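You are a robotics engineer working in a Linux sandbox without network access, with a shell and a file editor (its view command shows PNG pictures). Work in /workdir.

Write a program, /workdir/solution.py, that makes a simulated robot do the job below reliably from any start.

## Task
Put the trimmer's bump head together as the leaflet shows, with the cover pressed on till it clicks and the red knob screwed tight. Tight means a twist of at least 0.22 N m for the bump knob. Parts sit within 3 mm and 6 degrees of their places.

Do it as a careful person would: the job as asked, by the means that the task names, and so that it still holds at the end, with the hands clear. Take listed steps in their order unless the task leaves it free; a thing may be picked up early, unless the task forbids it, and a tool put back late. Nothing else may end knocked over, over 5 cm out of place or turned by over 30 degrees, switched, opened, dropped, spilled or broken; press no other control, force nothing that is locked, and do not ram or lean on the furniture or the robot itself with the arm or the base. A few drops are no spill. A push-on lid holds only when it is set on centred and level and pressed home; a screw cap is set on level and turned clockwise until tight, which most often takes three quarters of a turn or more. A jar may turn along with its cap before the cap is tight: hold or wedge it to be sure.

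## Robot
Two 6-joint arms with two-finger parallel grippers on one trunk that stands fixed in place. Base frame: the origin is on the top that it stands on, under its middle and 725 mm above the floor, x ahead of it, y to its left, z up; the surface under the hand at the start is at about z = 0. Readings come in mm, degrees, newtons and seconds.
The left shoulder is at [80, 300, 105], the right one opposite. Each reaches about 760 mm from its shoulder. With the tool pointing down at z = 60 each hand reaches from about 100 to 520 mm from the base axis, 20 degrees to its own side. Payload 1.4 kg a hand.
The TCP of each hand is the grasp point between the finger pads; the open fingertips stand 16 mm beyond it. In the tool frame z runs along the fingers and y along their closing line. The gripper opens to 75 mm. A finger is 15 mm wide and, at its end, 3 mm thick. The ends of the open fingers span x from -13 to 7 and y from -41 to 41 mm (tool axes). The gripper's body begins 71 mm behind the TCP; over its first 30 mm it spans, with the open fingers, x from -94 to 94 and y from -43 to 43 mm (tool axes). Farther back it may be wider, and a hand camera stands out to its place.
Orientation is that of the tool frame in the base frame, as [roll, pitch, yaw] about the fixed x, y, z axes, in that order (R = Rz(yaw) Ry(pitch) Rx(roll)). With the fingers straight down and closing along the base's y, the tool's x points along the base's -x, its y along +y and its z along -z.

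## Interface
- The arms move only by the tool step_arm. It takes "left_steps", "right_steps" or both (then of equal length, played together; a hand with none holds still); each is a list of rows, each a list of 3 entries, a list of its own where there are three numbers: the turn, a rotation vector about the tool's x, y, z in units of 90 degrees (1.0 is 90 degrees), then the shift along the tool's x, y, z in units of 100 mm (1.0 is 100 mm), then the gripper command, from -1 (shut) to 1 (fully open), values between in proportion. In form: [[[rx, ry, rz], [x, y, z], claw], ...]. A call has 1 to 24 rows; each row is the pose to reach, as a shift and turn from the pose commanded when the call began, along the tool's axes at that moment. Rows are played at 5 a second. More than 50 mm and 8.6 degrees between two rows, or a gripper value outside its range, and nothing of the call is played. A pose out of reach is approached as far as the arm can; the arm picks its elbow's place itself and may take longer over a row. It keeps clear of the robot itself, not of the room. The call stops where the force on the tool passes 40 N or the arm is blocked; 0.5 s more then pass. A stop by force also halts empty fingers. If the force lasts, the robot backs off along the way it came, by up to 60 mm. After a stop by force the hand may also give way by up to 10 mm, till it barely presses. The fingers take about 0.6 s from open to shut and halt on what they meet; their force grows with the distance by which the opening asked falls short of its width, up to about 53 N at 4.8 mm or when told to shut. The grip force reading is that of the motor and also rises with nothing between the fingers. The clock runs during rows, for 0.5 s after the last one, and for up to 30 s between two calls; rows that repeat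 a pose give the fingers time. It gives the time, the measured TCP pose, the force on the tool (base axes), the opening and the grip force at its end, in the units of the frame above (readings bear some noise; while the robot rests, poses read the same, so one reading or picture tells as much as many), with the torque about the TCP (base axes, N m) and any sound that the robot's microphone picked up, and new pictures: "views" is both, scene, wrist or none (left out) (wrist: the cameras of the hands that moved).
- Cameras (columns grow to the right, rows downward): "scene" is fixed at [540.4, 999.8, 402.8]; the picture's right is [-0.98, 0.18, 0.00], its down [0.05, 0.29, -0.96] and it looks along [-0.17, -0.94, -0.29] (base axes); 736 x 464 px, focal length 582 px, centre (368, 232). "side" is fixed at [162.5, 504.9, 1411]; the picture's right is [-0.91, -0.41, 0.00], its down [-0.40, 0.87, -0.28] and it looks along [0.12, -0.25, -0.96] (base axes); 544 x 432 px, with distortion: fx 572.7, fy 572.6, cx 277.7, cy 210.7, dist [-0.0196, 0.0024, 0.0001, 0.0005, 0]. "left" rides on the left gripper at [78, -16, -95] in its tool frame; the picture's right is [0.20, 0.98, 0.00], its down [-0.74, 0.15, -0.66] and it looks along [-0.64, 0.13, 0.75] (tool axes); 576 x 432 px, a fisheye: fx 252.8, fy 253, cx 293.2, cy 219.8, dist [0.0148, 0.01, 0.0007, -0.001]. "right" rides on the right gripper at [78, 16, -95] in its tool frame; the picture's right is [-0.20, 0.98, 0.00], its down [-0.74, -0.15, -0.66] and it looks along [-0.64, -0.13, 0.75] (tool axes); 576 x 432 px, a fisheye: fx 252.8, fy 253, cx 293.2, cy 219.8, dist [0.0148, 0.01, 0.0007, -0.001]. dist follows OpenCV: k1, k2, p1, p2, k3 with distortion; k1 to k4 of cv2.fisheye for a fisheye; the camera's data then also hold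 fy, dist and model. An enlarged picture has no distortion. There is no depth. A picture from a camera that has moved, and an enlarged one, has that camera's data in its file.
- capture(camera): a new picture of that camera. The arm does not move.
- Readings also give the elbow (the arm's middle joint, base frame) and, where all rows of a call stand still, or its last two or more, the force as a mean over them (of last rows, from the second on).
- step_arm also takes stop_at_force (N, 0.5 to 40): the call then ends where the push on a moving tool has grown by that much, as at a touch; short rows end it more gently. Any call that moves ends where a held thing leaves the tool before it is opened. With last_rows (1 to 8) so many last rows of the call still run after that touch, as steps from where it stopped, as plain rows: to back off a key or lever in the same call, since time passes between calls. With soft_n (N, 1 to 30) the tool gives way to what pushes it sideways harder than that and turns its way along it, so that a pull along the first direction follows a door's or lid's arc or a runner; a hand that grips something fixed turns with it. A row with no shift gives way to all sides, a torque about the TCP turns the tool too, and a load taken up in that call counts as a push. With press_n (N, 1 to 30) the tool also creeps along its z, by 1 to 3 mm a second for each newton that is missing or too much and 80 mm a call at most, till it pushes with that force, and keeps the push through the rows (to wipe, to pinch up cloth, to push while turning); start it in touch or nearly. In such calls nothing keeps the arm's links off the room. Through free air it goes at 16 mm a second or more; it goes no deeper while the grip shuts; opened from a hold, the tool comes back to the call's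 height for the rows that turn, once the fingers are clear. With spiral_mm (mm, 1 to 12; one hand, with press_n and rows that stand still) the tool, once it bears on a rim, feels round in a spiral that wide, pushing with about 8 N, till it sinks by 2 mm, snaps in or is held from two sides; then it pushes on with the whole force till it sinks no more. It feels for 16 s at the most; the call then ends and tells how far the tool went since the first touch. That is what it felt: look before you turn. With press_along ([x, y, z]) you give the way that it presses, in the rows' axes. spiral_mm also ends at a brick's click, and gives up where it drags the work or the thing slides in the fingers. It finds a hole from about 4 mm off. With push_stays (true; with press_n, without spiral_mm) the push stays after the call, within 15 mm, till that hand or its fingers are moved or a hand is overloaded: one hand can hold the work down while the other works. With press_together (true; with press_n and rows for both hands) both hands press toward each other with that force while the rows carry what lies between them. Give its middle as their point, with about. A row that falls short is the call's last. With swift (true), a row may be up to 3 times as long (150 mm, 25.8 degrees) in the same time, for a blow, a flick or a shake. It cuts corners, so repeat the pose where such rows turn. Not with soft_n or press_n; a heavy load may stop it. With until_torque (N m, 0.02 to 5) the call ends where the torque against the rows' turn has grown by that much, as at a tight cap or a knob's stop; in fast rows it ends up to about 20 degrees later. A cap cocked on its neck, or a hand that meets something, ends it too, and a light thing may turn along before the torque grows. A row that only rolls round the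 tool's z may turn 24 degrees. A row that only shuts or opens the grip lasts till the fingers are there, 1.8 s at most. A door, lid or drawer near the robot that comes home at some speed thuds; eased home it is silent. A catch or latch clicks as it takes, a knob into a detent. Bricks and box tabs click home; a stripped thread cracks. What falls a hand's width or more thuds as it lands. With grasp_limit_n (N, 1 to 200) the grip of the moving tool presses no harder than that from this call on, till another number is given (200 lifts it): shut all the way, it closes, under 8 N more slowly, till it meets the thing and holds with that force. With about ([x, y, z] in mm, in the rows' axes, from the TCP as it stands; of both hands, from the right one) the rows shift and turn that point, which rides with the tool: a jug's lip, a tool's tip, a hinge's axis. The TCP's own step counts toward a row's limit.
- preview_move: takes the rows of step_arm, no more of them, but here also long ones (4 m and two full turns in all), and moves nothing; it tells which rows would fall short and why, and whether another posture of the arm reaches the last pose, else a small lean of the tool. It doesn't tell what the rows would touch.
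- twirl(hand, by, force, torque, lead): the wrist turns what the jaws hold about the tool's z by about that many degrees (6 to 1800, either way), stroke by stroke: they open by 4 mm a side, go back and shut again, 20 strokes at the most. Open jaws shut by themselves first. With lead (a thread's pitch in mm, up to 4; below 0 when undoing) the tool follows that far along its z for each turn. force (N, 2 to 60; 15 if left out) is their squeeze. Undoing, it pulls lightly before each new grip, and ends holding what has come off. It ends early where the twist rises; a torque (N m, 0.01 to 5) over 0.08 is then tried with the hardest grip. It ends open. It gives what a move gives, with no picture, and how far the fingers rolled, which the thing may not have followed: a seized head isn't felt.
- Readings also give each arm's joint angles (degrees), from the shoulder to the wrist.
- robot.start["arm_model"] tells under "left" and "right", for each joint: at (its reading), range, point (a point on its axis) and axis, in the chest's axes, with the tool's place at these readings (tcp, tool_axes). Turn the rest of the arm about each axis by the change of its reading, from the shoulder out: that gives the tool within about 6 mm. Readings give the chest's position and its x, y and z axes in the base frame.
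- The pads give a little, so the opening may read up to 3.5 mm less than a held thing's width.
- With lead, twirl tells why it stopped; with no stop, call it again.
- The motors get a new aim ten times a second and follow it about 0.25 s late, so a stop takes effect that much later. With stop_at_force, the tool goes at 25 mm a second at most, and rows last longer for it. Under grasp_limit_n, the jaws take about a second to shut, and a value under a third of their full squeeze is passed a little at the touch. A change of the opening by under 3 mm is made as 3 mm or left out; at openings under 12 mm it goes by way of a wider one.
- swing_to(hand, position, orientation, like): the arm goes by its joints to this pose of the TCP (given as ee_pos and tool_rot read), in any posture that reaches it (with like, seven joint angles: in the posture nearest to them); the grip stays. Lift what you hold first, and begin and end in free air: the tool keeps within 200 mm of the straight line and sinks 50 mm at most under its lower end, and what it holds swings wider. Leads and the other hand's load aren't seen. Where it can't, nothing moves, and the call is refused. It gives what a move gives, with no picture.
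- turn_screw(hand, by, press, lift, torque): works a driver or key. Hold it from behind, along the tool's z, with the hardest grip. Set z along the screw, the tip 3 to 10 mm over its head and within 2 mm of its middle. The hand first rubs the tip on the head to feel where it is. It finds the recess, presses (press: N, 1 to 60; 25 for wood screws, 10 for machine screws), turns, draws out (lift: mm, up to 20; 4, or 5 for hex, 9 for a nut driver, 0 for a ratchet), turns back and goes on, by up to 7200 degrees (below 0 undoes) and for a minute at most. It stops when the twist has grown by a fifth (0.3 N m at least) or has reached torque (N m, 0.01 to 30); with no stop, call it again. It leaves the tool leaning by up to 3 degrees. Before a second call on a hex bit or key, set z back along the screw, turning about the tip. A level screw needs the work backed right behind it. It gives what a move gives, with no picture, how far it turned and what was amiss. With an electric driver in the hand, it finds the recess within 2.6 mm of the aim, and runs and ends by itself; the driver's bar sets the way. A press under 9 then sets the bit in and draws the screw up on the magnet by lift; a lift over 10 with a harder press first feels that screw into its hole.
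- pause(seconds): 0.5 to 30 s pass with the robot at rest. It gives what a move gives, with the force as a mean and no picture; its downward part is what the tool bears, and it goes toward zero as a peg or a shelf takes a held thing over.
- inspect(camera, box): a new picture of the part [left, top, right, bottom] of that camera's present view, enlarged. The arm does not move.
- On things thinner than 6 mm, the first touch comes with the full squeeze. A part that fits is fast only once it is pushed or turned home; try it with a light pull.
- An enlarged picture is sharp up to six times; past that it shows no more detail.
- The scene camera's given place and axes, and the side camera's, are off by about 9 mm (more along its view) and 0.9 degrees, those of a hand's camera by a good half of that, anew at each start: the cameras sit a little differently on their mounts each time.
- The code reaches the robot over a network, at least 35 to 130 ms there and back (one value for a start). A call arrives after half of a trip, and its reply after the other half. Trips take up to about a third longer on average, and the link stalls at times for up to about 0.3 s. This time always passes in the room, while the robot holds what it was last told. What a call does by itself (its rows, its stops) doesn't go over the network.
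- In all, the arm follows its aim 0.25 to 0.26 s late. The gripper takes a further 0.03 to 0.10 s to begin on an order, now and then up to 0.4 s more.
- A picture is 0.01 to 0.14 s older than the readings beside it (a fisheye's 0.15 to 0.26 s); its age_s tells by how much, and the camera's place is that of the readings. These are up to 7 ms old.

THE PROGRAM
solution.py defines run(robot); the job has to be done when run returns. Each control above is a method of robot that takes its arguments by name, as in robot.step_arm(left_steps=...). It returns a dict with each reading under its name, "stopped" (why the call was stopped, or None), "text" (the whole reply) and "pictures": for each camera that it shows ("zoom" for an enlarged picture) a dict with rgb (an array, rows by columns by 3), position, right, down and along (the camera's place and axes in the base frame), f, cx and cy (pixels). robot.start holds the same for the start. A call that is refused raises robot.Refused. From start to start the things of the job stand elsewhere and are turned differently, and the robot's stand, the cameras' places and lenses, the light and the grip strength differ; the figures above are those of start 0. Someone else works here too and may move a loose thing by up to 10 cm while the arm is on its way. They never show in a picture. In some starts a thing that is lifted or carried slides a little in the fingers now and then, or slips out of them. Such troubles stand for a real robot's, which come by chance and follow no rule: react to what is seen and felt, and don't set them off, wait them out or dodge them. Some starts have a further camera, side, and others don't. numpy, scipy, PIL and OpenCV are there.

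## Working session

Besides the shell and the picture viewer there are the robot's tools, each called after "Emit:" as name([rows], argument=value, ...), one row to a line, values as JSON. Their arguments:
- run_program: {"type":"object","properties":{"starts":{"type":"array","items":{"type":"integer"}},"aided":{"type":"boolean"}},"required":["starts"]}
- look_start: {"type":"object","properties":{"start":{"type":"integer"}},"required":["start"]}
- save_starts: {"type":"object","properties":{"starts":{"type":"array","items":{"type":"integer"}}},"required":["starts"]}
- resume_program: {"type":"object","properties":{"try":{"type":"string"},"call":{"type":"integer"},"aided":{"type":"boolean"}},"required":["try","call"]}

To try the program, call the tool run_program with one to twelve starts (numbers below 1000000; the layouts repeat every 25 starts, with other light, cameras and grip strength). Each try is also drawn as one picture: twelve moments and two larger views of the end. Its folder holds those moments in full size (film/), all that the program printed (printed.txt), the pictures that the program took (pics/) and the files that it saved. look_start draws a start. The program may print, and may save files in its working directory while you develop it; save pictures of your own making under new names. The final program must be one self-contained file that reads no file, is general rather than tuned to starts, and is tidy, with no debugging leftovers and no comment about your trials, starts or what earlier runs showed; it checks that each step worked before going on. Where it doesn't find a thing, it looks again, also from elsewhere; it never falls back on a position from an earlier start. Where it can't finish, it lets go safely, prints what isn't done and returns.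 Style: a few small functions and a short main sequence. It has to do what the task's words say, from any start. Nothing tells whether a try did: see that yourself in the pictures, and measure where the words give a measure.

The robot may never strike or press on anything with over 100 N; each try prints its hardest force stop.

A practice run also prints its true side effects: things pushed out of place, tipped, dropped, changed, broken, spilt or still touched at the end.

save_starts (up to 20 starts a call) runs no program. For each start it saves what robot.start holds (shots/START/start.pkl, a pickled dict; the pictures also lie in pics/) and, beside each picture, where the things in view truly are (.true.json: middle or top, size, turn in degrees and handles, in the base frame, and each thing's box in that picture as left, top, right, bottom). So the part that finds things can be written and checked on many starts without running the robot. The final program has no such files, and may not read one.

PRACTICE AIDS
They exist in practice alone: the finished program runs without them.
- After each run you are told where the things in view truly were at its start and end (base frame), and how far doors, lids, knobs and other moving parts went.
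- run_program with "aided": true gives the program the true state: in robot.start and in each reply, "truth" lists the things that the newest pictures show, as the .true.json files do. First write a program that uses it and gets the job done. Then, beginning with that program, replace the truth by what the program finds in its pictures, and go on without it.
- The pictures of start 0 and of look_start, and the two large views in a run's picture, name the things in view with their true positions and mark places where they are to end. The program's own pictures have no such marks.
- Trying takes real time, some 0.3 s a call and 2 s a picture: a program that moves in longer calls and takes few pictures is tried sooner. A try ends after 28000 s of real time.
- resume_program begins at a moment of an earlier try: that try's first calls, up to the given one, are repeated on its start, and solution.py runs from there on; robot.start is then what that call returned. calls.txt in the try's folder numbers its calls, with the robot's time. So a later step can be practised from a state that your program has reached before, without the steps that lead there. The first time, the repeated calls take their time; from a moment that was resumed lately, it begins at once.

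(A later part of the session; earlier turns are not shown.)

```bash
cd /workdir; ls; wc -l src/*; cat src/a_geo.py src/b_shapes.py
```

```text
__pycache__
build.py
core.py
dbg.py
dev.py
ed.py
kin.py
mdl.py
mon.py
mot.py
pics
runs
shots
solution.py
src
start0
t1.py
t10.py
t11.py
t12.py
t13.py
t14.py
t15.py
t16.py
t17.py
t18.py
t19.py
t2.py
t20.py
t21.py
t22.py
t23.py
t24.py
t25.py
t26.py
t27.py
t28.py
t3.py
t4.py
t5.py
t6.py
t7.py
t8.py
t9.py
tmp
tools_m.py
vis.py
   69 src/a_geo.py
  198 src/b_shapes.py
  198 src/c_vision.py
  181 src/d_arm.py
  162 src/e_scene.py
   96 src/f_find.py
  147 src/g_plan.py
   76 src/h_hand.py
  245 src/i_fit.py
   84 src/j_main.py
 1456 total
"""Assembles the trimmer's bump head: eyelets, spring, spool, cover and knob. Lengths in mm, angles in radians."""
from dataclasses import dataclass
from itertools import islice

import cv2
import numpy as np
from scipy.optimize import least_squares
from scipy.spatial.transform import Rotation


class Failed(Exception):
    """A step did not work out."""


# ------------------------------------------------------------------ poses

def turn(vector):
    return cv2.Rodrigues(np.array(vector, float))[0]


def rotvec(matrix):
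    return Rotation.from_matrix(matrix[:3, :3]).as_rotvec()


def frame(place=(0, 0, 0), axes=np.eye(3)):
    pose = np.eye(4)
    pose[:3, :3], pose[:3, 3] = axes, place
    return pose


def upright(x, y, z, yaw=0.0):
    return frame((x, y, z), turn((0, 0, yaw)))


def pointing(place, heading, tilt=0.0, roll=0.0):
    """A tool pose: fingers down, leaning by tilt toward heading, then rolled about the fingers."""
    return frame(place, turn((0, 0, heading)) @ turn((0, -tilt, 0)) @ turn((0, 0, roll)) @ np.diag([-1, 1, -1]))


def inv(pose):
    return frame(-pose[:3, :3].T @ pose[:3, 3], pose[:3, :3].T)


def carry(pose, points):
    return np.asarray(points, float) @ pose[:3, :3].T + pose[:3, 3]


def raised(pose, height):
    return frame((0, 0, height)) @ pose


def nudged(pose, delta):
    """The pose shifted and turned about its own origin, along the base axes."""
    return frame(pose[:3, 3] + delta[:3], turn(delta[3:]) @ pose[:3, :3])


def gap(start, goal):
    """The nudge that takes start to goal."""
    return np.r_[goal[:3, 3] - start[:3, 3], rotvec(goal[:3, :3] @ start[:3, :3].T)]


def yaw_of(pose):
    return np.arctan2(-pose[0, 1], pose[1, 1])


def wrap(angle, period=2 * np.pi):
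    return (angle + period / 2) % period - period / 2


# ------------------------------------------------------------------ shapes

def line(a, b, n):
    """Samples of a straight edge: rows of point and direction."""
    a, b = np.array(a, float), np.array(b, float)
    points = a + np.outer((np.arange(n) + 1) / (n + 1), b - a)
    return np.c_[points, np.tile((b - a) / np.linalg.norm(b - a), (n, 1))]


def ring(radius, z, n, x=0.0, y=0.0):
    angle = (np.arange(n) + 0.5) * 2 * np.pi / n
    c, s = np.cos(angle), np.sin(angle)
    return np.c_[x + radius * c, y + radius * s, np.full(n, z), -s, c, np.zeros(n)]


def quartered(*edges):
    """The edges and their mirror images in x and in y."""
    return np.vstack([np.vstack(edges) * (sx, sy, 1, sx, sy, 1) for sx in (1, -1) for sy in (1, -1)])


def oblong(half_x, half_y, z, n):
    return quartered(line((half_x, 0, z), (half_x, half_y, z), n), line((0, half_y, z), (half_x, half_y, z), n))


def tube(p, radius, low, high, bore=-np.inf):
    """How far the points are from an upright cylinder or tube; below 0 inside."""
    r, z = np.hypot(p[..., 0], p[..., 1]), p[..., 2]
    return np.maximum(np.maximum(bore - r, r - radius), np.maximum(low - z, z - high))


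def block(p, half_x, half_y, low, high):
    sideways = np.maximum(abs(p[..., 0]) - half_x, abs(p[..., 1]) - half_y)
    return np.maximum(sideways, np.maximum(low - p[..., 2], p[..., 2] - high))


def union(*distances):
    return np.minimum.reduce(distances)


def rod(radius, axis):
    """Samples of a round edge or flank: rows of point on its axis, direction and radius."""
    return np.c_[axis, np.full(len(axis), radius)]


def flank(radius, low, high, n):
    return rod(radius, line((0, 0, low), (0, 0, high), n))


class Shape:
    """Sharp edges, rods and a distance function, in a thing's own frame."""

    def __init__(self, edges, rods, distance):
        self.edges, self.rods = np.vstack([np.zeros((0, 6)), *edges]), np.vstack([np.zeros((0, 7)), *rods])
        self.distance = distance
        self.middle = np.vstack([self.edges[:, :3], self.rods[:, :3]]).mean(axis=0)

    def outline(self, eye):
        """The edges and the rods' silhouettes as seen from eye."""
        points, along, radius = np.hsplit(self.rods, [3, 6])
        across = np.cross(along, eye - points)
        reach = np.linalg.norm(across, axis=1, keepdims=True) + 1e-9
        lean = np.minimum(radius / reach, 1)
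        sides = [np.c_[points + radius / reach * (np.cross(across, along) * lean + sign * across * np.sqrt(1 - lean ** 2)), along]
                 for sign in (1, -1)]
        return np.vstack([self.edges, *sides])


def housing_shape():
    rim = np.vstack([ring(42.9, 82, 96), ring(38.95, 82, 96)])
    slot = [line((x, 5.77, 66), (x, 5.77, 82), 6) for x in (38.52, 42.51)]
    slot += [line((x, 5.77, 66), (x + 0.4, 0, 66), 2) for x in (38.52, 42.51)] + [line((38.52, 5.77, 82), (42.51, 5.77, 82), 3)]
    edges = [rim[abs(rim[:, 1]) > 7.5], ring(42.9, 46.2, 48), ring(2.85, 118.3, 12), oblong(5.1, 5.1, 95, 2),
             oblong(75, 65, 14.6, 8), oblong(75, 65, 2, 4),
             quartered(*slot, ring(4, 16.6, 8, 63, 53), line((5.1, 5.1, 71), (5.1, 5.1, 95), 8))]

    def distance(p):
        wall = np.maximum(tube(p, 42.8, 46.2, 82, 39.05), -block(p, 99, 5.9, 66, 999))
        return union(wall, tube(p, 42.8, 46.2, 50), block(p, 75, 65, 2, 14.6), tube(p, 25, 0, 46), tube(p, 7.5, 0, 71),
                     block(p, 5.1, 5.1, 0, 95), tube(p, 4, 0, 117.8))
    return Shape(edges, [flank(42.9, 46.2, 82, 8), flank(4.14, 98, 117, 6)], distance)


def leaflet_shape():
    edges = [line((u, 0, 0), (u, 320, 0), 14) for u in (-210, 210)]
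    edges += [line((-210, v, 0), (210, v, 0), 20) for v in (0, 147, 285, 320)]
    edges += [line((u, 7, 0), (u, 285, 0), 12) for u in (-101, 0, 101)]
    edges = np.vstack([*edges, oblong(46.5, 41, 0, 3) + (152.5, 66, 0, 0, 0, 0), ring(30, 0, 12, 152.5, 66)])
    slope = turn((np.radians(55), 0, 0))
    edges = np.c_[edges[:, :3] @ slope.T + (0, -96, 2), edges[:, 3:] @ slope.T]
    return Shape([edges], [], lambda p: np.maximum(block(p, 210, 97, 0, 265), (p - (0, -96, 2)) @ slope[:, 2] + 1))


def eyelet_shape():
    hole = ring(2.76, 0, 12)[:, [2, 0, 1, 5, 3, 4]] + (5.86, 0, 8, 0, 0, 0)
    core = quartered(*(line((0, 4.95, z), (3.05, 4.95, z), 3) for z in (0.5, 15.5)))
    flange = [line((x, 0, z), (x, 8.43, z), 5) for x in (3.44, 5.27) for z in (0.81, 15.19)]
    flange += [line((x, 8.43, 0.81), (x, 8.43, 15.19), 8) for x in (3.44, 5.27)]
    flange += [line((2.85, 8.43, z), (5.85, 8.43, z), 2) for z in (0.81, 15.19)]

    def distance(p):
        outside = abs(abs(p - (0, 0, 8)) - (4.355, 0, 0)) - (0.915, 8.43, 7.19)
        return union(np.linalg.norm(np.maximum(outside, 0), axis=-1) - 0.34, block(p, 4, 4.85, 0.6, 15.4))
    return Shape([core, hole, hole * (-1, 1, 1, -1, 1, 1)], [rod(0.39, quartered(*flange))], distance)


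def spring_shape():
    wire = [rod(1.05, ring(10.33, z, 40)) for z in (1.92, 22.08)]
    return Shape([], [*wire, flank(11.08, 2, 22, 8)], lambda p: tube(p, 10.6, 1.5, 22.5, 9.9))


def spool_shape():
    edges = [ring(31.85, 3.56, 48), ring(31.85, 22.88, 48), ring(14.86, 22.88, 16), ring(14.86, 47, 32), oblong(5.37, 5.37, 47, 3)]
    return Shape(edges, [flank(14.86, 22.88, 47, 6)], lambda p: union(tube(p, 31.4, 3.8, 22.6), tube(p, 14.6, 0, 46.7)))


def cover_shape():
    edges = [ring(49.6, 1.1, 64), ring(49.3, 7.9, 64), ring(24.65, 7.9, 20), ring(24.65, 22, 40), ring(16.1, 22, 32)]
    return Shape(edges, [flank(24.65, 7.9, 22, 3)], lambda p: union(tube(p, 49, 1.4, 7.6, 16.3), tube(p, 24.35, 1.4, 21.7, 16.3)))


def knob_shape():
    return Shape([ring(21.57, 0.5, 48), ring(21.22, 17, 48)], [flank(21.57, 0.5, 17, 8)],
                 lambda p: np.maximum(tube(p, 20.9, 0.8, 26), np.linalg.norm(p + (0, 0, 3), axis=-1) - 28.6))


def finger_shape(opening):
    """The edges of the fingers that their camera sees, and the hand as a solid."""
    edges = np.vstack([line((6.8, 3.12, 15.4), (7.0, 7.82, -11.6), 14), line((7.0, 7.82, -11.6), (7.15, 15.67, -30.6), 12),
                       line((2.5, 0, 15), (-4.65, 0, 15), 8), line((-4.65, 0, 15), (-37.3, 0.86, -22.6), 16),
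                       line((6.8, 0.3, 16.2), (6.8, 2.8, 16.2), 3)]) + (0, opening / 2, 0, 0, 0, 0)

    def distance(p):
        x, y, up = p[..., 0], abs(p[..., 1]) - opening / 2, 16 - p[..., 2]
        finger = np.maximum.reduce([-y, y - 3 - np.maximum(0.175 * up, 0.415 * up - 6.6), x - 7, -4.5 - 0.87 * up - x, -up, up - 72])
        return union(finger - 0.7, block(p + (41, 0, 0), 54, opening / 2 + 32, -89, -52))
    return Shape([edges, edges * (1, -1, 1, 1, -1, 1)], [], distance)


def hand_balls(opening):
    """Balls (x, y, z, radius) that fill the fingers and, with room to spare, the gripper and its camera."""
    balls = [(x, opening / 2 + r, 16 - up, r)
             for up, r in ((1.6, 1.6), (7, 2.2), (14, 2.8), (22, 3.5), (32, 5), (44, 8), (58, 12), (70, 17))
             for x in np.linspace(7 - r, r - 4.7 - 0.87 * up, 4)]
    balls += [(x, y, -87, 23) for x in (-78, -50, -22, 4) for y in (9, 27)]
    balls += [(-44, 0, -120, 42), (-44, 0, -160, 42), (45, 8, -115, 20), (83, 16, -104, 26)]
    return np.vstack([balls, np.array(balls) * (1, -1, 1, 1)])


def closed_shape():
    """The housing with the spool in it and the cover on."""
    cover, lift = cover_shape(), (0, 0, 76.5)
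    edges = [HOUSING.edges, cover.edges + (*lift, 0, 0, 0), ring(14.86, 101.3, 32), oblong(5.37, 5.37, 101.3, 3)]
    return Shape(edges, [HOUSING.rods], lambda p: union(HOUSING.distance(p), cover.distance(p - lift), tube(p, 14.6, 54, 101)))


HOUSING, LEAFLET = housing_shape(), leaflet_shape()
CLOSED = closed_shape()
MAST = Shape([ring(50, 0, 8)], [], lambda p: union(tube(p, 52, 0, 115), tube(p, 30, 0, 999)))
FOOT = Shape([ring(40, 0, 8)], [], lambda p: union(block(p, 36, 102, 0, 14), tube(p, 40, 0, 130)))


@dataclass(eq=False)
class Kind:
    name: str
    shape: Shape
    radius: float
    height: float
    symmetry: int  # how often it looks the same in a full turn
    grips: list  # of (the hand's heading on it, its width there, the fingertips' height, how far short of home they stop)
    entry: float  # the height of its foot where it begins to meet the assembly
    seat: float  # the height of its foot when it is set in
    sinks: float = 0.0  # how much deeper it is then pressed or screwed
    sketch: np.ndarray = None  # a few edges that show from afar
    ledges: tuple = ()  # heights at which its foot can come to stand on the way down


ROUND = 24
EYELET = Kind("eyelet", eyelet_shape(), 10, 16, 2, [(0, 18, 9, 9), (np.pi / 2, 12, 5, 0)], 82, 66)
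SPRING = Kind("spring", spring_shape(), 11, 24, ROUND, [(0, 22, 10, 0)], 118.5, 50, ledges=(118.3, 95, 71, 50))
SPOOL = Kind("spool", spool_shape(), 31, 47, 4, [(k * np.pi / 12, 29, 31, 0) for k in range(6)], 118.5, 54.3, 0,
             np.vstack([ring(31.85, 22, 24), ring(14.86, 47, 12)]))
COVER = Kind("cover", cover_shape(), 49, 22.5, ROUND, [(0, 50, 12, 0)], 118.5, 78, 1.5, np.vstack([ring(49.3, 6, 32), ring(16.1, 22, 12)]))
KNOB = Kind("knob", knob_shape(), 21, 26, ROUND, [(0, 41, 7, 0)], 118.5, 108, 7, ring(21.4, 11, 24))


@dataclass(eq=False)
class Part:
    kind: Kind
    pose: np.ndarray = None  # in the base frame, while it lies somewhere known
    held: np.ndarray = None  # in the tool's frame, while it is in a hand
    width: float = 0.0  # the opening at which it is held
    home: bool = False

    def balls(self):
        """Balls round the held part, in the tool's frame."""
        size = min(self.kind.radius, self.kind.height / 2)
        centres = ring(self.kind.radius - size, size, 8)[:, :3]
        return np.c_[carry(self.held, centres), np.full(8, size)]
```

```bash
cd /workdir; cat src/c_vision.py src/d_arm.py
```

```text
# ------------------------------------------------------------------ fitting shapes to pictures

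RAY_STEPS = np.r_[0.05, np.arange(0.6, 12, 0.8), np.arange(12, 130, 2.0)]
DIRECTIONS = np.float32([(np.cos(angle), np.sin(angle)) for angle in np.arange(12) * np.pi / 12])


class Picture:
    def __init__(self, data, pose=None):
        self.rgb, self.size = data["rgb"], np.array(data["rgb"].shape[1::-1])
        self.focal = np.array([data["f"], data.get("fy", data["f"])])
        self.centre = np.array([data["cx"], data["cy"]]) - 0.5
        self.bend = [*data["dist"][::-1], 1] if data.get("model") == "fisheye" else None
        axes = Rotation.from_matrix(np.array([data["right"], data["down"], data["along"]]).T).as_matrix()
        self.pose = frame(data["position"], axes) if pose is None else pose
        self.cache = {}

    def project(self, points):
        c = (np.asarray(points, float) - self.pose[:3, 3]) @ self.pose[:3, :3]
        r = np.hypot(c[..., 0], c[..., 1]) + 1e-9
        if self.bend:
            angle = np.arctan2(r, c[..., 2])
            bent = angle * np.polyval(self.bend, np.minimum(angle, 1.5) ** 2)
        else:
            bent = r / np.maximum(c[..., 2], 1e-3)
        return c[..., :2] * (bent / r)[..., None] * self.focal + self.centre

    def covers(self, pixels, margin=3):
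        inside = np.all((pixels >= margin) & (pixels < self.size - 1 - margin), axis=-1)
        return inside & (np.linalg.norm(pixels - self.centre, axis=-1) < 1.1 * self.focal[0] - margin)

    def scale(self, point):
        """Pixels per mm at this point."""
        pixels = self.project(point + np.vstack([np.zeros(3), self.pose[:3, :2].T]))
        return np.sqrt(np.prod(np.linalg.norm(pixels[1:] - pixels[0], axis=1)))

    def slopes(self, blur):
        """The colour gradient, relative to the brightness nearby."""
        blur = round(max(blur, 0.7) * 4) / 4
        if blur not in self.cache:
            smooth = cv2.GaussianBlur(np.log(self.rgb.astype(np.float32) + 25), (0, 0), blur)
            self.cache[blur] = [cv2.Sobel(smooth, cv2.CV_32F, *d, scale=blur / 8) for d in ((1, 0), (0, 1))]
        return self.cache[blur]


def sample(image, pixels):
    pixels = np.asarray(pixels, np.float32)
    return cv2.remap(image, pixels[..., 0], pixels[..., 1], cv2.INTER_LINEAR, borderMode=cv2.BORDER_REPLICATE)


def hidden(points, eye, solids, steps=RAY_STEPS):
    """Which points lie behind one of the solids, each a (shape, pose)."""
    towards = eye - points
    rays = points[:, None] + steps[:, None] * (towards / np.linalg.norm(towards, axis=1)[:, None])[:, None]
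    result = np.zeros(len(points), bool)
    for shape, pose in solids:
        result |= (shape.distance(carry(inv(pose), rays)) < 0).any(axis=1)
    return result


def visible_edges(picture, shape, pose, others):
    eye = picture.pose[:3, 3]
    edges = shape.outline(carry(inv(pose), eye))
    edges = edges[picture.covers(picture.project(carry(pose, edges[:, :3])))]
    return edges[~hidden(carry(pose, edges[:, :3]), eye, others)]


def drawn(picture, edges, pose):
    """Pixels and unit normals of edge samples."""
    pixels = picture.project(carry(pose, edges[:, :3]))
    along = picture.project(carry(pose, edges[:, :3] + 0.1 * edges[:, 3:])) - pixels
    along /= np.linalg.norm(along, axis=1)[:, None] + 1e-9
    return pixels, along[:, ::-1] * (1, -1)


def direction_index(normals):
    return np.round(np.arctan2(normals[..., 1], normals[..., 0]) * 12 / np.pi).astype(int) % 12


def edge_strength(gx, gy, normals):
    """0 to 1: how clearly an edge with this normal runs through a place."""
    across = np.linalg.norm(gx * normals[..., :1] + gy * normals[..., 1:], axis=-1)
    along = np.linalg.norm(gy * normals[..., :1] - gx * normals[..., 1:], axis=-1)
    net = np.maximum(across - 1.5 * along, 0)
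    return net / (net + 0.05)


def nearest_edges(picture, pixels, normals, reach):
    """For each sample the offset along its normal to the likeliest edge, and that edge's strength."""
    steps = np.linspace(-2 * reach, 2 * reach, 2 * int(min(4 * reach, 20)) + 1)
    path = pixels[:, None] + steps[:, None] * normals[:, None]
    tangent = normals[:, None, ::-1] * (1, -1)
    gx, gy = (sum(sample(g, path + k * tangent) for k in (-1.5, 0, 1.5)) / 3 for g in picture.slopes(min(reach / 3, 2.5)))
    strength = edge_strength(gx, gy, normals[:, None])
    left, mid, right = strength[:, :-2], strength[:, 1:-1], strength[:, 2:]
    merit = mid * ((mid >= left) & (mid > right)) * np.exp(-0.5 * (steps[1:-1] / reach) ** 2)
    pick = np.arange(len(pixels)), merit.argmax(axis=1)
    fraction = 0.5 * (right - left)[pick] / np.maximum((2 * mid - left - right)[pick], 1e-9)
    offsets = steps[1:-1][pick[1]] + np.clip(fraction, -0.5, 0.5) * (steps[1] - steps[0])
    return offsets, mid[pick] * (merit[pick] > 0)


@dataclass
class Fit:
    score: float
    share: float  # how much of the outline isn't hidden by other things
    pose: np.ndarray
    information: np.ndarray


def refine(picture, shape, pose, spread, others, reach=2.0, prior=None):
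    """Pulls the shape's edges onto the picture's from up to reach mm. spread: how far the prior pose is trusted."""
    prior = pose if prior is None else prior
    stiffness = np.diag(1 / np.square(spread))
    scale = picture.scale(carry(pose, shape.middle))
    for pixel_reach in np.geomspace(max(reach * scale, 1), max(0.25 * scale, 1), 5):
        edges = visible_edges(picture, shape, pose, [(shape, pose), *others] if others is not None else [])
        if len(edges) < 15:
            return Fit(0.0, 0.0, pose, np.zeros((6, 6)))
        for _ in range(3):
            pixels, normals = drawn(picture, edges, pose)
            offsets, strength = nearest_edges(picture, pixels, normals, pixel_reach)
            rates = np.array([((picture.project(carry(nudged(pose, d), edges[:, :3])) - pixels) * normals).sum(1) * 1e3
                              for d in np.eye(6) * 1e-3]).T
            step, noise = np.zeros(6), max(pixel_reach, 0.3 * scale)
            for _ in range(4):
                agreement = strength / (1 + ((offsets - rates @ step) / (0.7 * pixel_reach)) ** 2) ** 2
                information = rates.T @ (rates * agreement[:, None]) / noise ** 2
                pull = rates.T @ (agreement * offsets) / noise ** 2 + stiffness @ gap(pose, prior)
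                step = np.linalg.solve(information + stiffness, pull)
            pose = nudged(pose, step)
    whole = edges if others is None else visible_edges(picture, shape, pose, [(shape, pose)])
    return Fit(agreement.mean(), min(len(edges) / max(len(whole), 1), 1), pose, information)


def slid(picture, shape, pose, shift):
    """The pose moved in its level so that its image moves by shift."""
    point = carry(pose, shape.middle)
    goal, move = picture.project(point) + shift, np.zeros(6)
    for _ in range(4):
        here, *beside = picture.project(point + move[:3] + [(0, 0, 0), (1, 0, 0), (0, 1, 0)])
        move[:2] += np.linalg.lstsq((beside - here).T, goal - here, rcond=None)[0]
    return nudged(pose, move)


def search(picture, shape, poses, span, others, grain):
    """Slides the outline of each pose over the picture by up to span mm; the poses found, best first."""
    scale = picture.scale(carry(poses[0], shape.middle))
    stride = max(1, round(grain * scale))
    gx, gy = (g[::stride, ::stride] for g in picture.slopes(0.6 * stride))
    pad = int(span * scale / stride) + 1
    layers = [np.pad(cv2.GaussianBlur(edge_strength(gx, gy, normal), (0, 0), 0.7), pad) for normal in DIRECTIONS]
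    found = []
    for pose in poses:
        edges = visible_edges(picture, shape, pose, [(shape, pose), *others] if others is not None else [])
        pixels, normals = drawn(picture, edges, pose)
        cells = (pixels / stride + 0.5).astype(int).clip(0, np.array(gx.shape[1::-1]) - 1)
        total = np.zeros((2 * pad + 1, 2 * pad + 1), np.float32)
        for (u, v), index in zip(cells, direction_index(normals)):
            total += layers[index][v:v + 2 * pad + 1, u:u + 2 * pad + 1]
        shift = (np.array(np.unravel_index(total.argmax(), total.shape)[::-1]) - pad) * stride
        found.append((total.max() / max(len(edges), 30), slid(picture, shape, pose, shift)))
    return [pose for _, pose in sorted(found, key=lambda entry: -entry[0])]


def locate(picture, shape, guess, span, spread, others, yaws=(0,), heights=(0,), grain=0.8):
    """The best fit of the shape within span mm of the guess."""
    poses = [nudged(guess, np.array([0, 0, z, 0, 0, yaw])) for z in heights for yaw in yaws]
    fits = [refine(picture, shape, pose, spread, others, 2.5 * grain)
            for pose in search(picture, shape, poses, span, others, grain)[:3]]
    return max(fits, key=lambda fit: fit.score * fit.share)


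def sweep(picture, edges, places, slack=1):
    """How well the edges fit the picture, give or take slack pixels, at each place (x, y, yaw) on the table."""
    gx, gy = picture.slopes(0.7)
    window = np.ones((2 * slack + 1,) * 2)
    layers = np.array([cv2.GaussianBlur(cv2.dilate(edge_strength(gx, gy, normal), window), (0, 0), 0.8) for normal in DIRECTIONS])
    layers -= cv2.GaussianBlur(layers.mean(axis=0), (0, 0), 2 + slack)
    scores = []
    for batch in np.array_split(places, len(places) // 3000 + 1):
        axes = Rotation.from_euler("z", -batch[:, 2:]).as_matrix()
        points = edges[:, :3] @ axes + (batch * (1, 1, 0))[:, None]
        pixels = picture.project(points)
        along = picture.project(points + edges[:, 3:] @ axes) - pixels
        u, v = (pixels + 0.5).astype(int).clip(0, picture.size - 1).transpose(2, 0, 1)
        scores.append((layers[direction_index(along[..., ::-1] * (1, -1)), v, u] * picture.covers(pixels)).mean(axis=1))
    return np.concatenate(scores)


def peaks(places, scores, apart, count):
    """The indices of the best places that lie this far apart."""
    found, scores = [], scores.copy()
    while len(found) < count and np.isfinite(scores).any():
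        found.append(scores.argmax())
        scores[np.linalg.norm(places[:, :2] - places[found[-1], :2], axis=1) < apart] = -np.inf
    return found


# ------------------------------------------------------------------ one arm

JOINTS = [0, 1, 3, 4, 5, 6]
ROWS = 22  # to a call, so that it turns the hand by less than half a turn
HOME = (0, 190, 220, 20)


class Arm:
    """An arm's kinematics, calibration, moves and camera. Joint angles are as the motors read them."""

    def __init__(self, robot, side):
        self.robot, self.side = robot, side
        self.inward = -1 if side == "left" else 1
        model, chest = robot.start["arm_model"][side], np.array(robot.start["chest position"])
        self.zero = np.radians(model["at"])[JOINTS]
        self.low, self.high = np.radians(np.array(model["range"])[JOINTS] + (1.5, -1.5)).T
        self.low[2], self.low[4], self.high[4] = np.radians([40, 35, 145])  # elbow well bent, wrist untwisted
        self.points = np.array(model["point"])[JOINTS] + chest
        self.axes = np.array(model["axis"])[JOINTS]
        self.axes /= np.linalg.norm(self.axes, axis=1)[:, None]
        self.base = self.points[0] * (1, 1, 0)
        self.tool = frame(model["tcp"] + chest, Rotation.from_matrix(np.array(model["tool_axes"]).T).as_matrix())
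        self.error = np.zeros(12)  # six joint offsets, the camera's turn about the TCP, and a shift of the whole
        self.opening = 75.0
        self.load = None  # the part in the fingers
        self.note(robot.start)
        self.aim, self.home = self.joints.copy(), self.polar(*HOME)
        self.lens = robot.start["pictures"][side]
        self.mount = inv(self.hand()) @ Picture(self.lens).pose

    def chain(self, angles):
        """The tool's pose and each joint's place and direction at these true angles."""
        pose, places, axes = np.eye(4), [], []
        for point, axis, angle in zip(self.points, self.axes, angles - self.zero):
            places.append(pose[:3, :3] @ point + pose[:3, 3])
            axes.append(pose[:3, :3] @ axis)
            swing = turn(axis * angle)
            pose = pose @ frame(point - swing @ point, swing)
        return pose @ self.tool, np.array(places), np.array(axes)

    def hand(self, joints=None):
        return frame(self.error[9:]) @ self.chain((self.joints if joints is None else joints) + self.error[:6])[0]

    def camera(self, joints, error):
        return frame(error[9:]) @ self.chain(joints + error[:6])[0] @ frame(axes=turn(error[6:9])) @ self.mount

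    def unlikeliness(self, error):
        """The errors in units of their usual size. They turn the hand by degrees, but hardly shift it."""
        shift = error[9:] + self.chain(self.zero + error[:6])[0][:3, 3] - self.tool[:3, 3]
        return np.r_[error[:3] / 0.012, error[3:6] / 0.05, error[6:9] / 0.008, shift / 3]

    def solve(self, goal, angles, low=-np.inf, high=np.inf):
        """The true angles within the limits that come nearest to the goal, its place before its direction."""
        weights = np.array([1, 1, 1, 25, 25, 25])
        for _ in range(25):
            pose, places, axes = self.chain(angles)
            miss = gap(pose, goal) * weights
            rates = np.c_[np.cross(axes, pose[:3, 3] - places), axes].T * weights[:, None]
            step = np.linalg.solve(rates.T @ rates + np.eye(6), rates.T @ miss)
            rates *= ~((angles >= high) & (step > 0) | (angles <= low) & (step < 0))
            step = np.linalg.solve(rates.T @ rates + np.eye(6), rates.T @ miss)
            angles = np.clip(angles + step / max(1, 2.5 * abs(step).max()), low, high)
            if abs(step).max() < 2e-4:
                break
        return angles

    def nearest(self, goal, seed=None):
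        """The joint angles that bring the hand nearest to this pose."""
        if seed is None:
            offset = goal[:3, 3] - self.base
            bearing = np.arctan2(offset[1], offset[0])
            swivel, roll = self.inward * np.array([bearing, wrap(bearing - yaw_of(goal))])
            seed = np.clip([swivel, 0.4, 1.35, 1.1, np.pi / 2, roll], self.low, self.high)
        error = self.error[:6]
        return self.solve(frame(-self.error[9:]) @ goal, seed + error, self.low + error, self.high + error) - error

    def reach(self, goal, seed=None):
        """The joint angles for this pose, or None where it is out of reach."""
        joints = self.nearest(goal, seed)
        miss = abs(gap(self.hand(joints), goal))
        return joints if miss[:3].max() < 0.5 and miss[3:].max() < 0.004 else None

    def polar(self, bearing, radius, z, tilt, roll=0):
        """Joint angles for a pose given round the arm's base, in degrees toward the other arm."""
        bearing, tilt, roll = np.radians([bearing * self.inward, tilt, roll * self.inward])
        return self.nearest(pointing(self.base + (radius * np.cos(bearing), radius * np.sin(bearing), z), bearing, tilt, roll))

    def balls(self, joints, opening, load=None):
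        """Balls that fill the hand, its load and the forearm, in the base frame."""
        hand, places = self.hand(joints), self.chain(joints)[1]
        balls = hand_balls(opening) if load is None else np.vstack([hand_balls(opening), load])
        forearm = np.vstack([np.linspace(places[2], places[3], 6), places[4]])
        return np.vstack([np.c_[carry(hand, balls[:, :3]), balls[:, 3]], np.c_[forearm, np.full(7, 42)]])

    def note(self, reply):
        self.reply, self.width = reply, reply[self.side + "_width"]
        axes = Rotation.from_euler("xyz", reply[self.side + "_tool_rot"], degrees=True).as_matrix()
        self.joints = self.solve(frame(reply[self.side + "_ee_pos"], axes), np.radians(reply[self.side + "_joint angles"])[JOINTS])

    def play(self, path, **options):
        """Commands these joint angles, one to a row; False where the robot stopped short."""
        path = [joints for a, b in zip([self.aim, *path], path) for joints in self.stages(a, b, 45, 0.14)]
        for leg in (path[first:first + ROWS] for first in range(0, len(path), ROWS)):
            back = inv(self.chain(self.aim)[0])
            moves = [back @ self.chain(joints)[0] for joints in leg]
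            rows = [[list(rotvec(move) / (np.pi / 2)), list(move[:3, 3] / 100), self.opening / 37.5 - 1] for move in moves]
            self.note(self.robot.step_arm(**{self.side + "_steps": rows}, **options))
            halted = self.reply["stopped"] or any("out of reach" in key for key in self.reply)
            self.aim = self.joints.copy() if halted else leg[-1]
            if self.load and self.width < self.load.width - 5:
                raise Failed(f"the {self.load.kind.name} has slipped out")
            if halted:
                return False
        return True

    def stages(self, start, goal, pace, angle=0.12):
        """Joint angles from start to goal that are at most pace mm and this angle apart at the hand."""
        trace = [self.hand(joints) for joints in np.linspace(start, goal, 7)]
        steps = np.array([gap(a, b) for a, b in zip(trace, trace[1:])])
        longest = max(np.linalg.norm(steps[:, :3], axis=1).max() / pace, np.linalg.norm(steps[:, 3:], axis=1).max() / angle)
        return list(np.linspace(start, goal, int(6 * longest) + 2)[1:])

    def straight(self, start, delta, pace):
        """Joint angles that nudge the hand from start along a straight line."""
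        count = int(max(np.linalg.norm(delta[:3]) / pace, np.linalg.norm(delta[3:]) / 0.1)) + 1
        path, origin = [start], self.hand(start)
        for k in range(count):
            path.append(self.nearest(nudged(origin, delta * (k + 1) / count), path[-1]))
        return path[1:]

    def shift(self, delta, pace=8.0, **options):
        path = self.straight(self.aim, np.r_[delta, np.zeros(6 - len(delta))], pace)
        return self.play(path + path[-1:], **options)

    def glide(self, goal, pace=8.0, **options):
        """Moves straight from where the hand is read to be, which takes up the joints' lag."""
        return self.shift(gap(self.hand(), goal), pace, **options)

    def lag(self):
        """The nudge from where the hand is to where it is told to be. In a touch, the push grows with it."""
        return gap(self.hand(), self.hand(self.aim))

    def relax(self):
        self.shift(gap(self.hand(self.aim), self.hand()))

    def grip(self, opening):
        self.opening = float(np.clip(opening, 0, 75))
        self.play([self.aim] * 3)

    def view(self, data=None, joints=None):
        """The picture as taken at these joint angles, or from where the camera now is."""
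        joints = self.joints.copy() if joints is None else joints
        picture = Picture(data or self.lens, self.camera(joints, self.error))
        picture.joints, picture.hand = joints, (finger_shape(self.width + (2.5 if self.load else 0)), self.hand(joints))
        return picture

    def picture(self):
        return self.view(self.robot.capture(camera=self.side)["pictures"][self.side])

    def sees(self, point, margin=12):
        view = self.view()
        return view.covers(view.project(point), margin)

    def close_up(self, point, radius):
        view = self.view()
        half = min(radius * view.scale(point), 200)
        middle = np.clip(view.project(point), 10, view.size - 10)
        box = np.r_[np.maximum(middle - half, 0), np.minimum(middle + half, view.size)]
        return self.view(self.robot.inspect(camera=self.side, box=[int(v) for v in box])["pictures"]["zoom"])

    def find_fingers(self):
        """Corrects the camera's place on the hand by where it sees the open fingers; the fit's score."""
        picture = self.close_up(carry(self.hand(), (0, 0, -5)), 60)
        picture.pose = self.mount
        fit = locate(picture, finger_shape(self.width), np.eye(4), 18, [8, 8, 8, 0.004, 0.004, 0.004], None,
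                     heights=range(-18, 19, 3))
        if fit.score > 0.3:
            self.mount = inv(fit.pose) @ self.mount
        return fit.score
```

```bash
cd /workdir; cat src/e_scene.py src/f_find.py
```

```text
# ------------------------------------------------------------------ the scene: obstacles, routes and calibration

LOOKOUTS = [(10, 200, 220, 20), (55, 220, 230, 20), (35, 230, 270, 30, 100)]
TRAVEL_HEIGHT = 205


class Scene:
    """What is known of the table, and how the arms get about above it."""

    def __init__(self, robot):
        self.robot = robot
        self.arms = [Arm(robot, side) for side in ("left", "right")]
        self.housing = self.leaflet = None
        self.parts = [Part(kind) for kind in (EYELET, EYELET, SPRING, SPOOL, COVER, KNOB)]
        self.sightings = []

    def solids(self, *without):
        fixed = [(MAST, np.eye(4)), (HOUSING, self.housing), (LEAFLET, self.leaflet), *((FOOT, frame(arm.base)) for arm in self.arms)]
        loose = [(part.kind.shape, part.pose) for part in self.parts if part not in without]
        return [(shape, pose) for shape, pose in fixed + loose if pose is not None]

    def clearance(self, arm, balls, *without):
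        """How far the balls keep from all known things and from the other arm, which waits at its home."""
        other = self.arms[arm is self.arms[0]]
        theirs = other.balls(other.home, 75)[::3]
        between = np.linalg.norm(balls[:, None, :3] - theirs[:, :3], axis=2) - theirs[:, 3] - 25
        room = [shape.distance(carry(inv(pose), balls[:, :3])) - 15 * (shape in (MAST, FOOT)) for shape, pose in self.solids(*without)]
        return (union(between.min(axis=1), *room) - balls[:, 3]).min()

    def routes(self, arm, start, goal):
        """Ways from start to goal as lists of joint angles, the shortest first."""
        def lifted(joints, height):
            hand = arm.hand(joints)
            return arm.nearest(raised(hand, max(height - hand[2, 3], 0)), joints)

        def drawn_in(joints):
            return np.r_[joints[0], arm.polar(0, 170, 230, 20)[1:]]

        if np.linalg.norm(gap(arm.hand(start), arm.hand(goal))[:2]) < 120:
            yield [start, goal]
        for height in (TRAVEL_HEIGHT, TRAVEL_HEIGHT + 50):
            first, last = lifted(start, height), lifted(goal, height)
            yield [start, first, last, goal]
            yield [start, first, drawn_in(first), drawn_in(last), last, goal]

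    def travel(self, arm, goal):
        """Takes the arm to these joint angles by a route that keeps off everything."""
        load = arm.load.balls() if arm.load else None
        best, best_margin = None, -np.inf
        for corners in self.routes(arm, arm.aim, goal):
            path = [joints for a, b in zip(corners, corners[1:]) for joints in arm.stages(a, b, 30)]
            balls = [arm.balls(joints, max(arm.opening, arm.width), load) for joints in [arm.aim, *path]]
            room = np.array([min(self.clearance(arm, b), (b[:, 2] - b[:, 3]).min()) for b in balls])
            margin = (room - min(20, room[0] - 3, room[-1] - 3)).min()
            if margin > best_margin:
                best, best_margin = path, margin
            if margin >= 0:
                break
        if best_margin < -10 or not arm.play(best + best[-1:]):
            raise Failed("the arm's way is blocked")

    def use(self, arm):
        """Makes room for this arm."""
        other = self.arms[arm is self.arms[0]]
        if abs(other.aim - other.home).max() > 0.1:
            self.travel(other, other.home)

    def calibrate(self):
        """Solves for the housing's pose and the arms' errors from all sightings of the housing."""
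        def misfit(x):
            errors = x[3:].reshape(2, 12)
            misses = [weight @ gap(upright(x[0], x[1], 0, x[2]), arm.camera(joints, errors[self.arms.index(arm)]) @ seen)
                      for arm, joints, seen, weight in self.sightings]
            return np.concatenate([*misses, *(arm.unlikeliness(error) for arm, error in zip(self.arms, errors))])

        start = np.r_[self.housing[:2, 3], yaw_of(self.housing), self.arms[0].error, self.arms[1].error]
        x = least_squares(misfit, start, loss="soft_l1", x_scale=[1, 1, 0.005] + ([0.005] * 9 + [1] * 3) * 2, ftol=1e-4).x
        self.housing = upright(x[0], x[1], 0, x[2])
        self.arms[0].error, self.arms[1].error = x[3:].reshape(2, 12)

    def add_sighting(self, arm, picture, fit):
        lever = np.eye(6)
        lever[:3, 3:] = np.cross(fit.pose[:3, 3] - arm.hand()[:3, 3], np.eye(3))
        noise = np.linalg.inv(fit.information + 1e-6 * np.eye(6)) + lever @ np.diag([1, 1, 1, 0.004, 0.004, 0.004]) ** 2 @ lever.T
        self.sightings.append((arm, picture.joints, inv(picture.pose) @ fit.pose, np.linalg.cholesky(np.linalg.inv(noise)).T))
        self.housing = fit.pose if self.housing is None else self.housing
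        self.calibrate()

    def sight_housing(self, arm, guess=None):
        """Takes a close-up of the housing for the calibration; False if it isn't there."""
        pose = self.housing if guess is None else guess
        if not arm.sees(carry(pose, (0, 0, 60)), 25):
            return False
        rough = sum(sighting[0] is arm for sighting in self.sightings) < 2
        picture = arm.close_up(carry(pose, (0, 0, 50)), 130 if rough and guess is None else 100)
        fit = locate(picture, HOUSING, pose, 70 if rough else 25, [30, 30, 30, 0.1, 0.1, 0.1], [picture.hand],
                     (-0.07, 0, 0.07) if rough else (0,), range(-30, 31, 15) if rough else (-8, 0, 8), 1.5)
        if fit.score > (0.33 if guess is None else 0.38):
            self.add_sighting(arm, picture, fit)
            return True
        return False

    def find_housing(self, arm, picture):
        places = np.mgrid[120:520:4, -400:400:4, 0:1].reshape(3, -1).T
        scores = sweep(picture, np.vstack([ring(42.9, 82, 32), ring(39, 82, 24)]), places)
        fits = [locate(picture, HOUSING, upright(*places[i]), 15, [30, 30, 20, 0.06, 0.06, 0.1], [picture.hand],
                       np.arange(18) * np.pi / 18, (-20, 0, 20), 1.5) for i in peaks(places, scores, 50, 4)]
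        fits.sort(key=lambda fit: -fit.score)
        return any(self.sight_housing(arm, fit.pose) for fit in fits[:2] if fit.score > 0.27)

    def find_leaflet(self, pictures):
        offsets = np.mgrid[-440:440:14, -440:440:14, -0.7:0.71:0.1].reshape(3, -1).T
        places = offsets + np.c_[np.tile(self.housing[:2, 3], (len(offsets), 1)), np.arctan2(-offsets[:, 0], offsets[:, 1])]
        places = places[(abs(np.hypot(offsets[:, 0], offsets[:, 1]) - 330) < 110) & (places[:, 0] > 150)]
        scores = np.array([sweep(picture, LEAFLET.edges[::2], places, 3) for picture in pictures])
        best = scores.sum(axis=0).argmax()
        guess = upright(*places[best, :2], 0, places[best, 2])
        self.leaflet = locate(pictures[scores[:, best].argmax()], LEAFLET, guess, 20, [20, 20, 2, 0.005, 0.005, 0.1], None,
                              (-0.05, 0, 0.05), grain=2.5).pose

    def wake(self, arm):
        """Draws the arm back from where it starts and lets its camera find the fingers."""
        offset = arm.hand()[:3, 3] - arm.base
        bearing = np.degrees(np.arctan2(offset[1], offset[0])) * arm.inward
        for place in ((bearing, np.hypot(*offset[:2]) - 10, max(offset[2], 160), 10), (bearing, *HOME[1:]), HOME):
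            arm.play(arm.stages(arm.aim, arm.polar(*place), 30))
        for place in LOOKOUTS:
            if arm.find_fingers() > 0.3:
                return self.travel(arm, arm.home)
            self.travel(arm, arm.polar(*place))
        raise Failed("a hand's camera doesn't find the fingers")

    def survey(self):
        """Looks over the table with both hands, finds the housing and the leaflet and calibrates the arms on the housing."""
        views = []
        for arm in self.arms * 2:
            if sum(sighting[0] is arm for sighting in self.sightings) >= 2:
                continue
            arm.opening = 0.0
            for place in LOOKOUTS:
                self.travel(arm, arm.polar(*place))
                views.append((arm, arm.picture()))
                if self.housing is None:
                    self.find_housing(arm, views[-1][1])
                else:
                    self.sight_housing(arm)
            if self.housing is not None:
                self.circle_housing(arm)
            self.travel(arm, arm.home)
        if self.housing is None:
            raise Failed("the housing wasn't found")
        for arm, picture in views:
            picture.pose = arm.camera(picture.joints, arm.error)
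        self.find_leaflet([picture for _, picture in views[-6:]])

    def circle_housing(self, arm):
        offset = self.housing[:3, 3] - arm.base
        bearing, distance = np.degrees(np.arctan2(offset[1], offset[0])) * arm.inward, np.hypot(*offset[:2])
        arm.opening = 75.0
        for nearer, z, tilt, roll in ((130, 170, 0, 0), (40, 175, 15, 60), (40, 175, 15, -60)):
            self.travel(arm, arm.polar(bearing, np.clip(distance - nearer, 130, 330), z, tilt, roll))
            self.sight_housing(arm)
# ------------------------------------------------------------------ finding the loose parts

def in_view(scene, picture, points):
    """Which points the picture shows from near by and from well above."""
    eye = picture.pose[:3, 3]
    rays = points - eye
    distance = np.linalg.norm(rays, axis=1)
    seen = picture.covers(picture.project(points), 20) & (distance < 560) & (-rays[:, 2] > 0.55 * distance)
    past_fingers = eye + 170 * rays[seen] / distance[seen, None]
    seen[seen] = ~(hidden(past_fingers, eye, [picture.hand], np.arange(0, 130, 5.0))
                   | hidden(points[seen], eye, scene.solids(), np.r_[0:40:5, 40:330:15.0]))
    return seen


def table_points(scene, step):
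    points = np.mgrid[-100:760:step, -640:640:step, 12:13].reshape(3, -1).T.astype(float)
    return points[np.linalg.norm(points - scene.housing[:3, 3], axis=1) < 520]


def busy_spots(scene, picture):
    """Places on the table where edges of all directions meet, as they don't on bare wood."""
    gx, gy = picture.slopes(0.7)
    xx, xy, yy = (cv2.GaussianBlur((a * b).sum(axis=2), (0, 0), 2.5) for a, b in ((gx, gx), (gx, gy), (gy, gy)))
    corners = np.sqrt(np.maximum((xx + yy) / 2 - np.hypot((xx - yy) / 2, xy), 0))
    points = table_points(scene, 3)
    u, v = (picture.project(points) + 0.5).astype(int).clip(0, picture.size - 1).T
    crest = (corners > 0.03) & (corners > 0.9 * cv2.dilate(corners, np.ones((7, 7))))
    points, strength = points[crest[v, u]], corners[v, u][crest[v, u]]
    seen = in_view(scene, picture, points)
    points, strength = points[seen], strength[seen]
    return [points[i] for i in peaks(points, strength, 25, 12)]


def lookouts(scene):
    """Safe places from which a hand can look at the table, as (arm, joint angles)."""
    places = [(bearing, radius, z, tilt, roll) for bearing in range(-65, 140, 25)
              for radius, z, tilt, roll in ((170, 190, 0, 0), (290, 200, 12, 0), (260, 250, 25, 95), (260, 250, 25, -95))]
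    options = [(arm, arm.polar(*place)) for arm in scene.arms for place in places]
    return [(arm, joints) for arm, joints in options if scene.clearance(arm, arm.balls(joints, 0)) > 30]


def all_yaws(kind):
    period = 2 * np.pi / kind.symmetry
    return np.linspace(-period / 2, period / 2, round(period / 0.2618), endpoint=False) if kind.symmetry != ROUND else (0,)


def recognise(scene, picture, part, spot):
    """Takes the part to stand near this spot if the close-up clearly shows it there."""
    kind, others = part.kind, [picture.hand, *scene.solids()]
    fit = locate(picture, kind.shape, upright(*spot[:2], 0), 18, [10, 10, 4, 0.01, 0.01, 0.15], others, all_yaws(kind), grain=0.7)
    body = carry(fit.pose, ring(0.6 * kind.radius, 8, 8)[:, :3])
    free = union(*(shape.distance(carry(inv(pose), body)) for shape, pose in others)).min() > -2
    free &= all(np.linalg.norm(gap(fit.pose, other.pose)[:3]) > 21 for other in scene.parts if other.pose is not None)
    red, green, _ = np.median(sample(picture.rgb, picture.project(carry(fit.pose, ring(8, 23, 12)[None, :, :3])))[0], axis=0)
    clear = fit.score * min(1.25 * fit.share, 1) > {SPRING: 0.24, EYELET: 0.33}.get(kind, 0.3)
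    if clear and free and fit.share > 0.65 and (red > 1.6 * green or kind is not KNOB):
        part.pose = upright(*fit.pose[:2, 3], 0, yaw_of(fit.pose))


def look_for_parts(scene, arm):
    """Picks out likely spots in the hand camera's view and takes a close-up of each."""
    def missing():
        return [part for part in scene.parts if part.pose is None]

    picture = arm.picture()
    for part in sorted((part for part in missing() if part.kind.sketch is not None), key=lambda part: -part.kind.radius):
        points = table_points(scene, 3)
        points = points[in_view(scene, picture, points)]
        scores = sweep(picture, part.kind.sketch, points * (1, 1, 0))
        for i in peaks(points, scores, 30, 3):
            if part.pose is None and scores[i] > 0.25:
                recognise(scene, arm.close_up(points[i], part.kind.radius + 30), part, points[i])
    for spot in busy_spots(scene, picture):
        small = {part.kind: part for part in missing()[::-1] if part.kind.sketch is None}
        if small and in_view(scene, picture, spot[None])[0]:
            close_up = arm.close_up(spot, 50)
            for part in small.values():
                recognise(scene, close_up, part, spot)


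def find_parts(scene, near):
    """Looks for the parts whose place isn't known, each time from where most of the unsearched table shows."""
    points, options = table_points(scene, 25), lookouts(scene)
    worth = np.exp(-np.linalg.norm(points - near[:3, 3], axis=1) / 150)
    shown = np.array([in_view(scene, arm.view(joints=joints), points) for arm, joints in options])
    for _ in range(24):
        if all(part.pose is not None for part in scene.parts):
            return
        best = (shown @ worth).argmax()
        arm, joints = options[best]
        worth[shown[best]] *= 0.12
        shown[best] = False
        scene.use(arm)
        arm.opening = 0.0
        scene.travel(arm, joints)
        look_for_parts(scene, arm)
```

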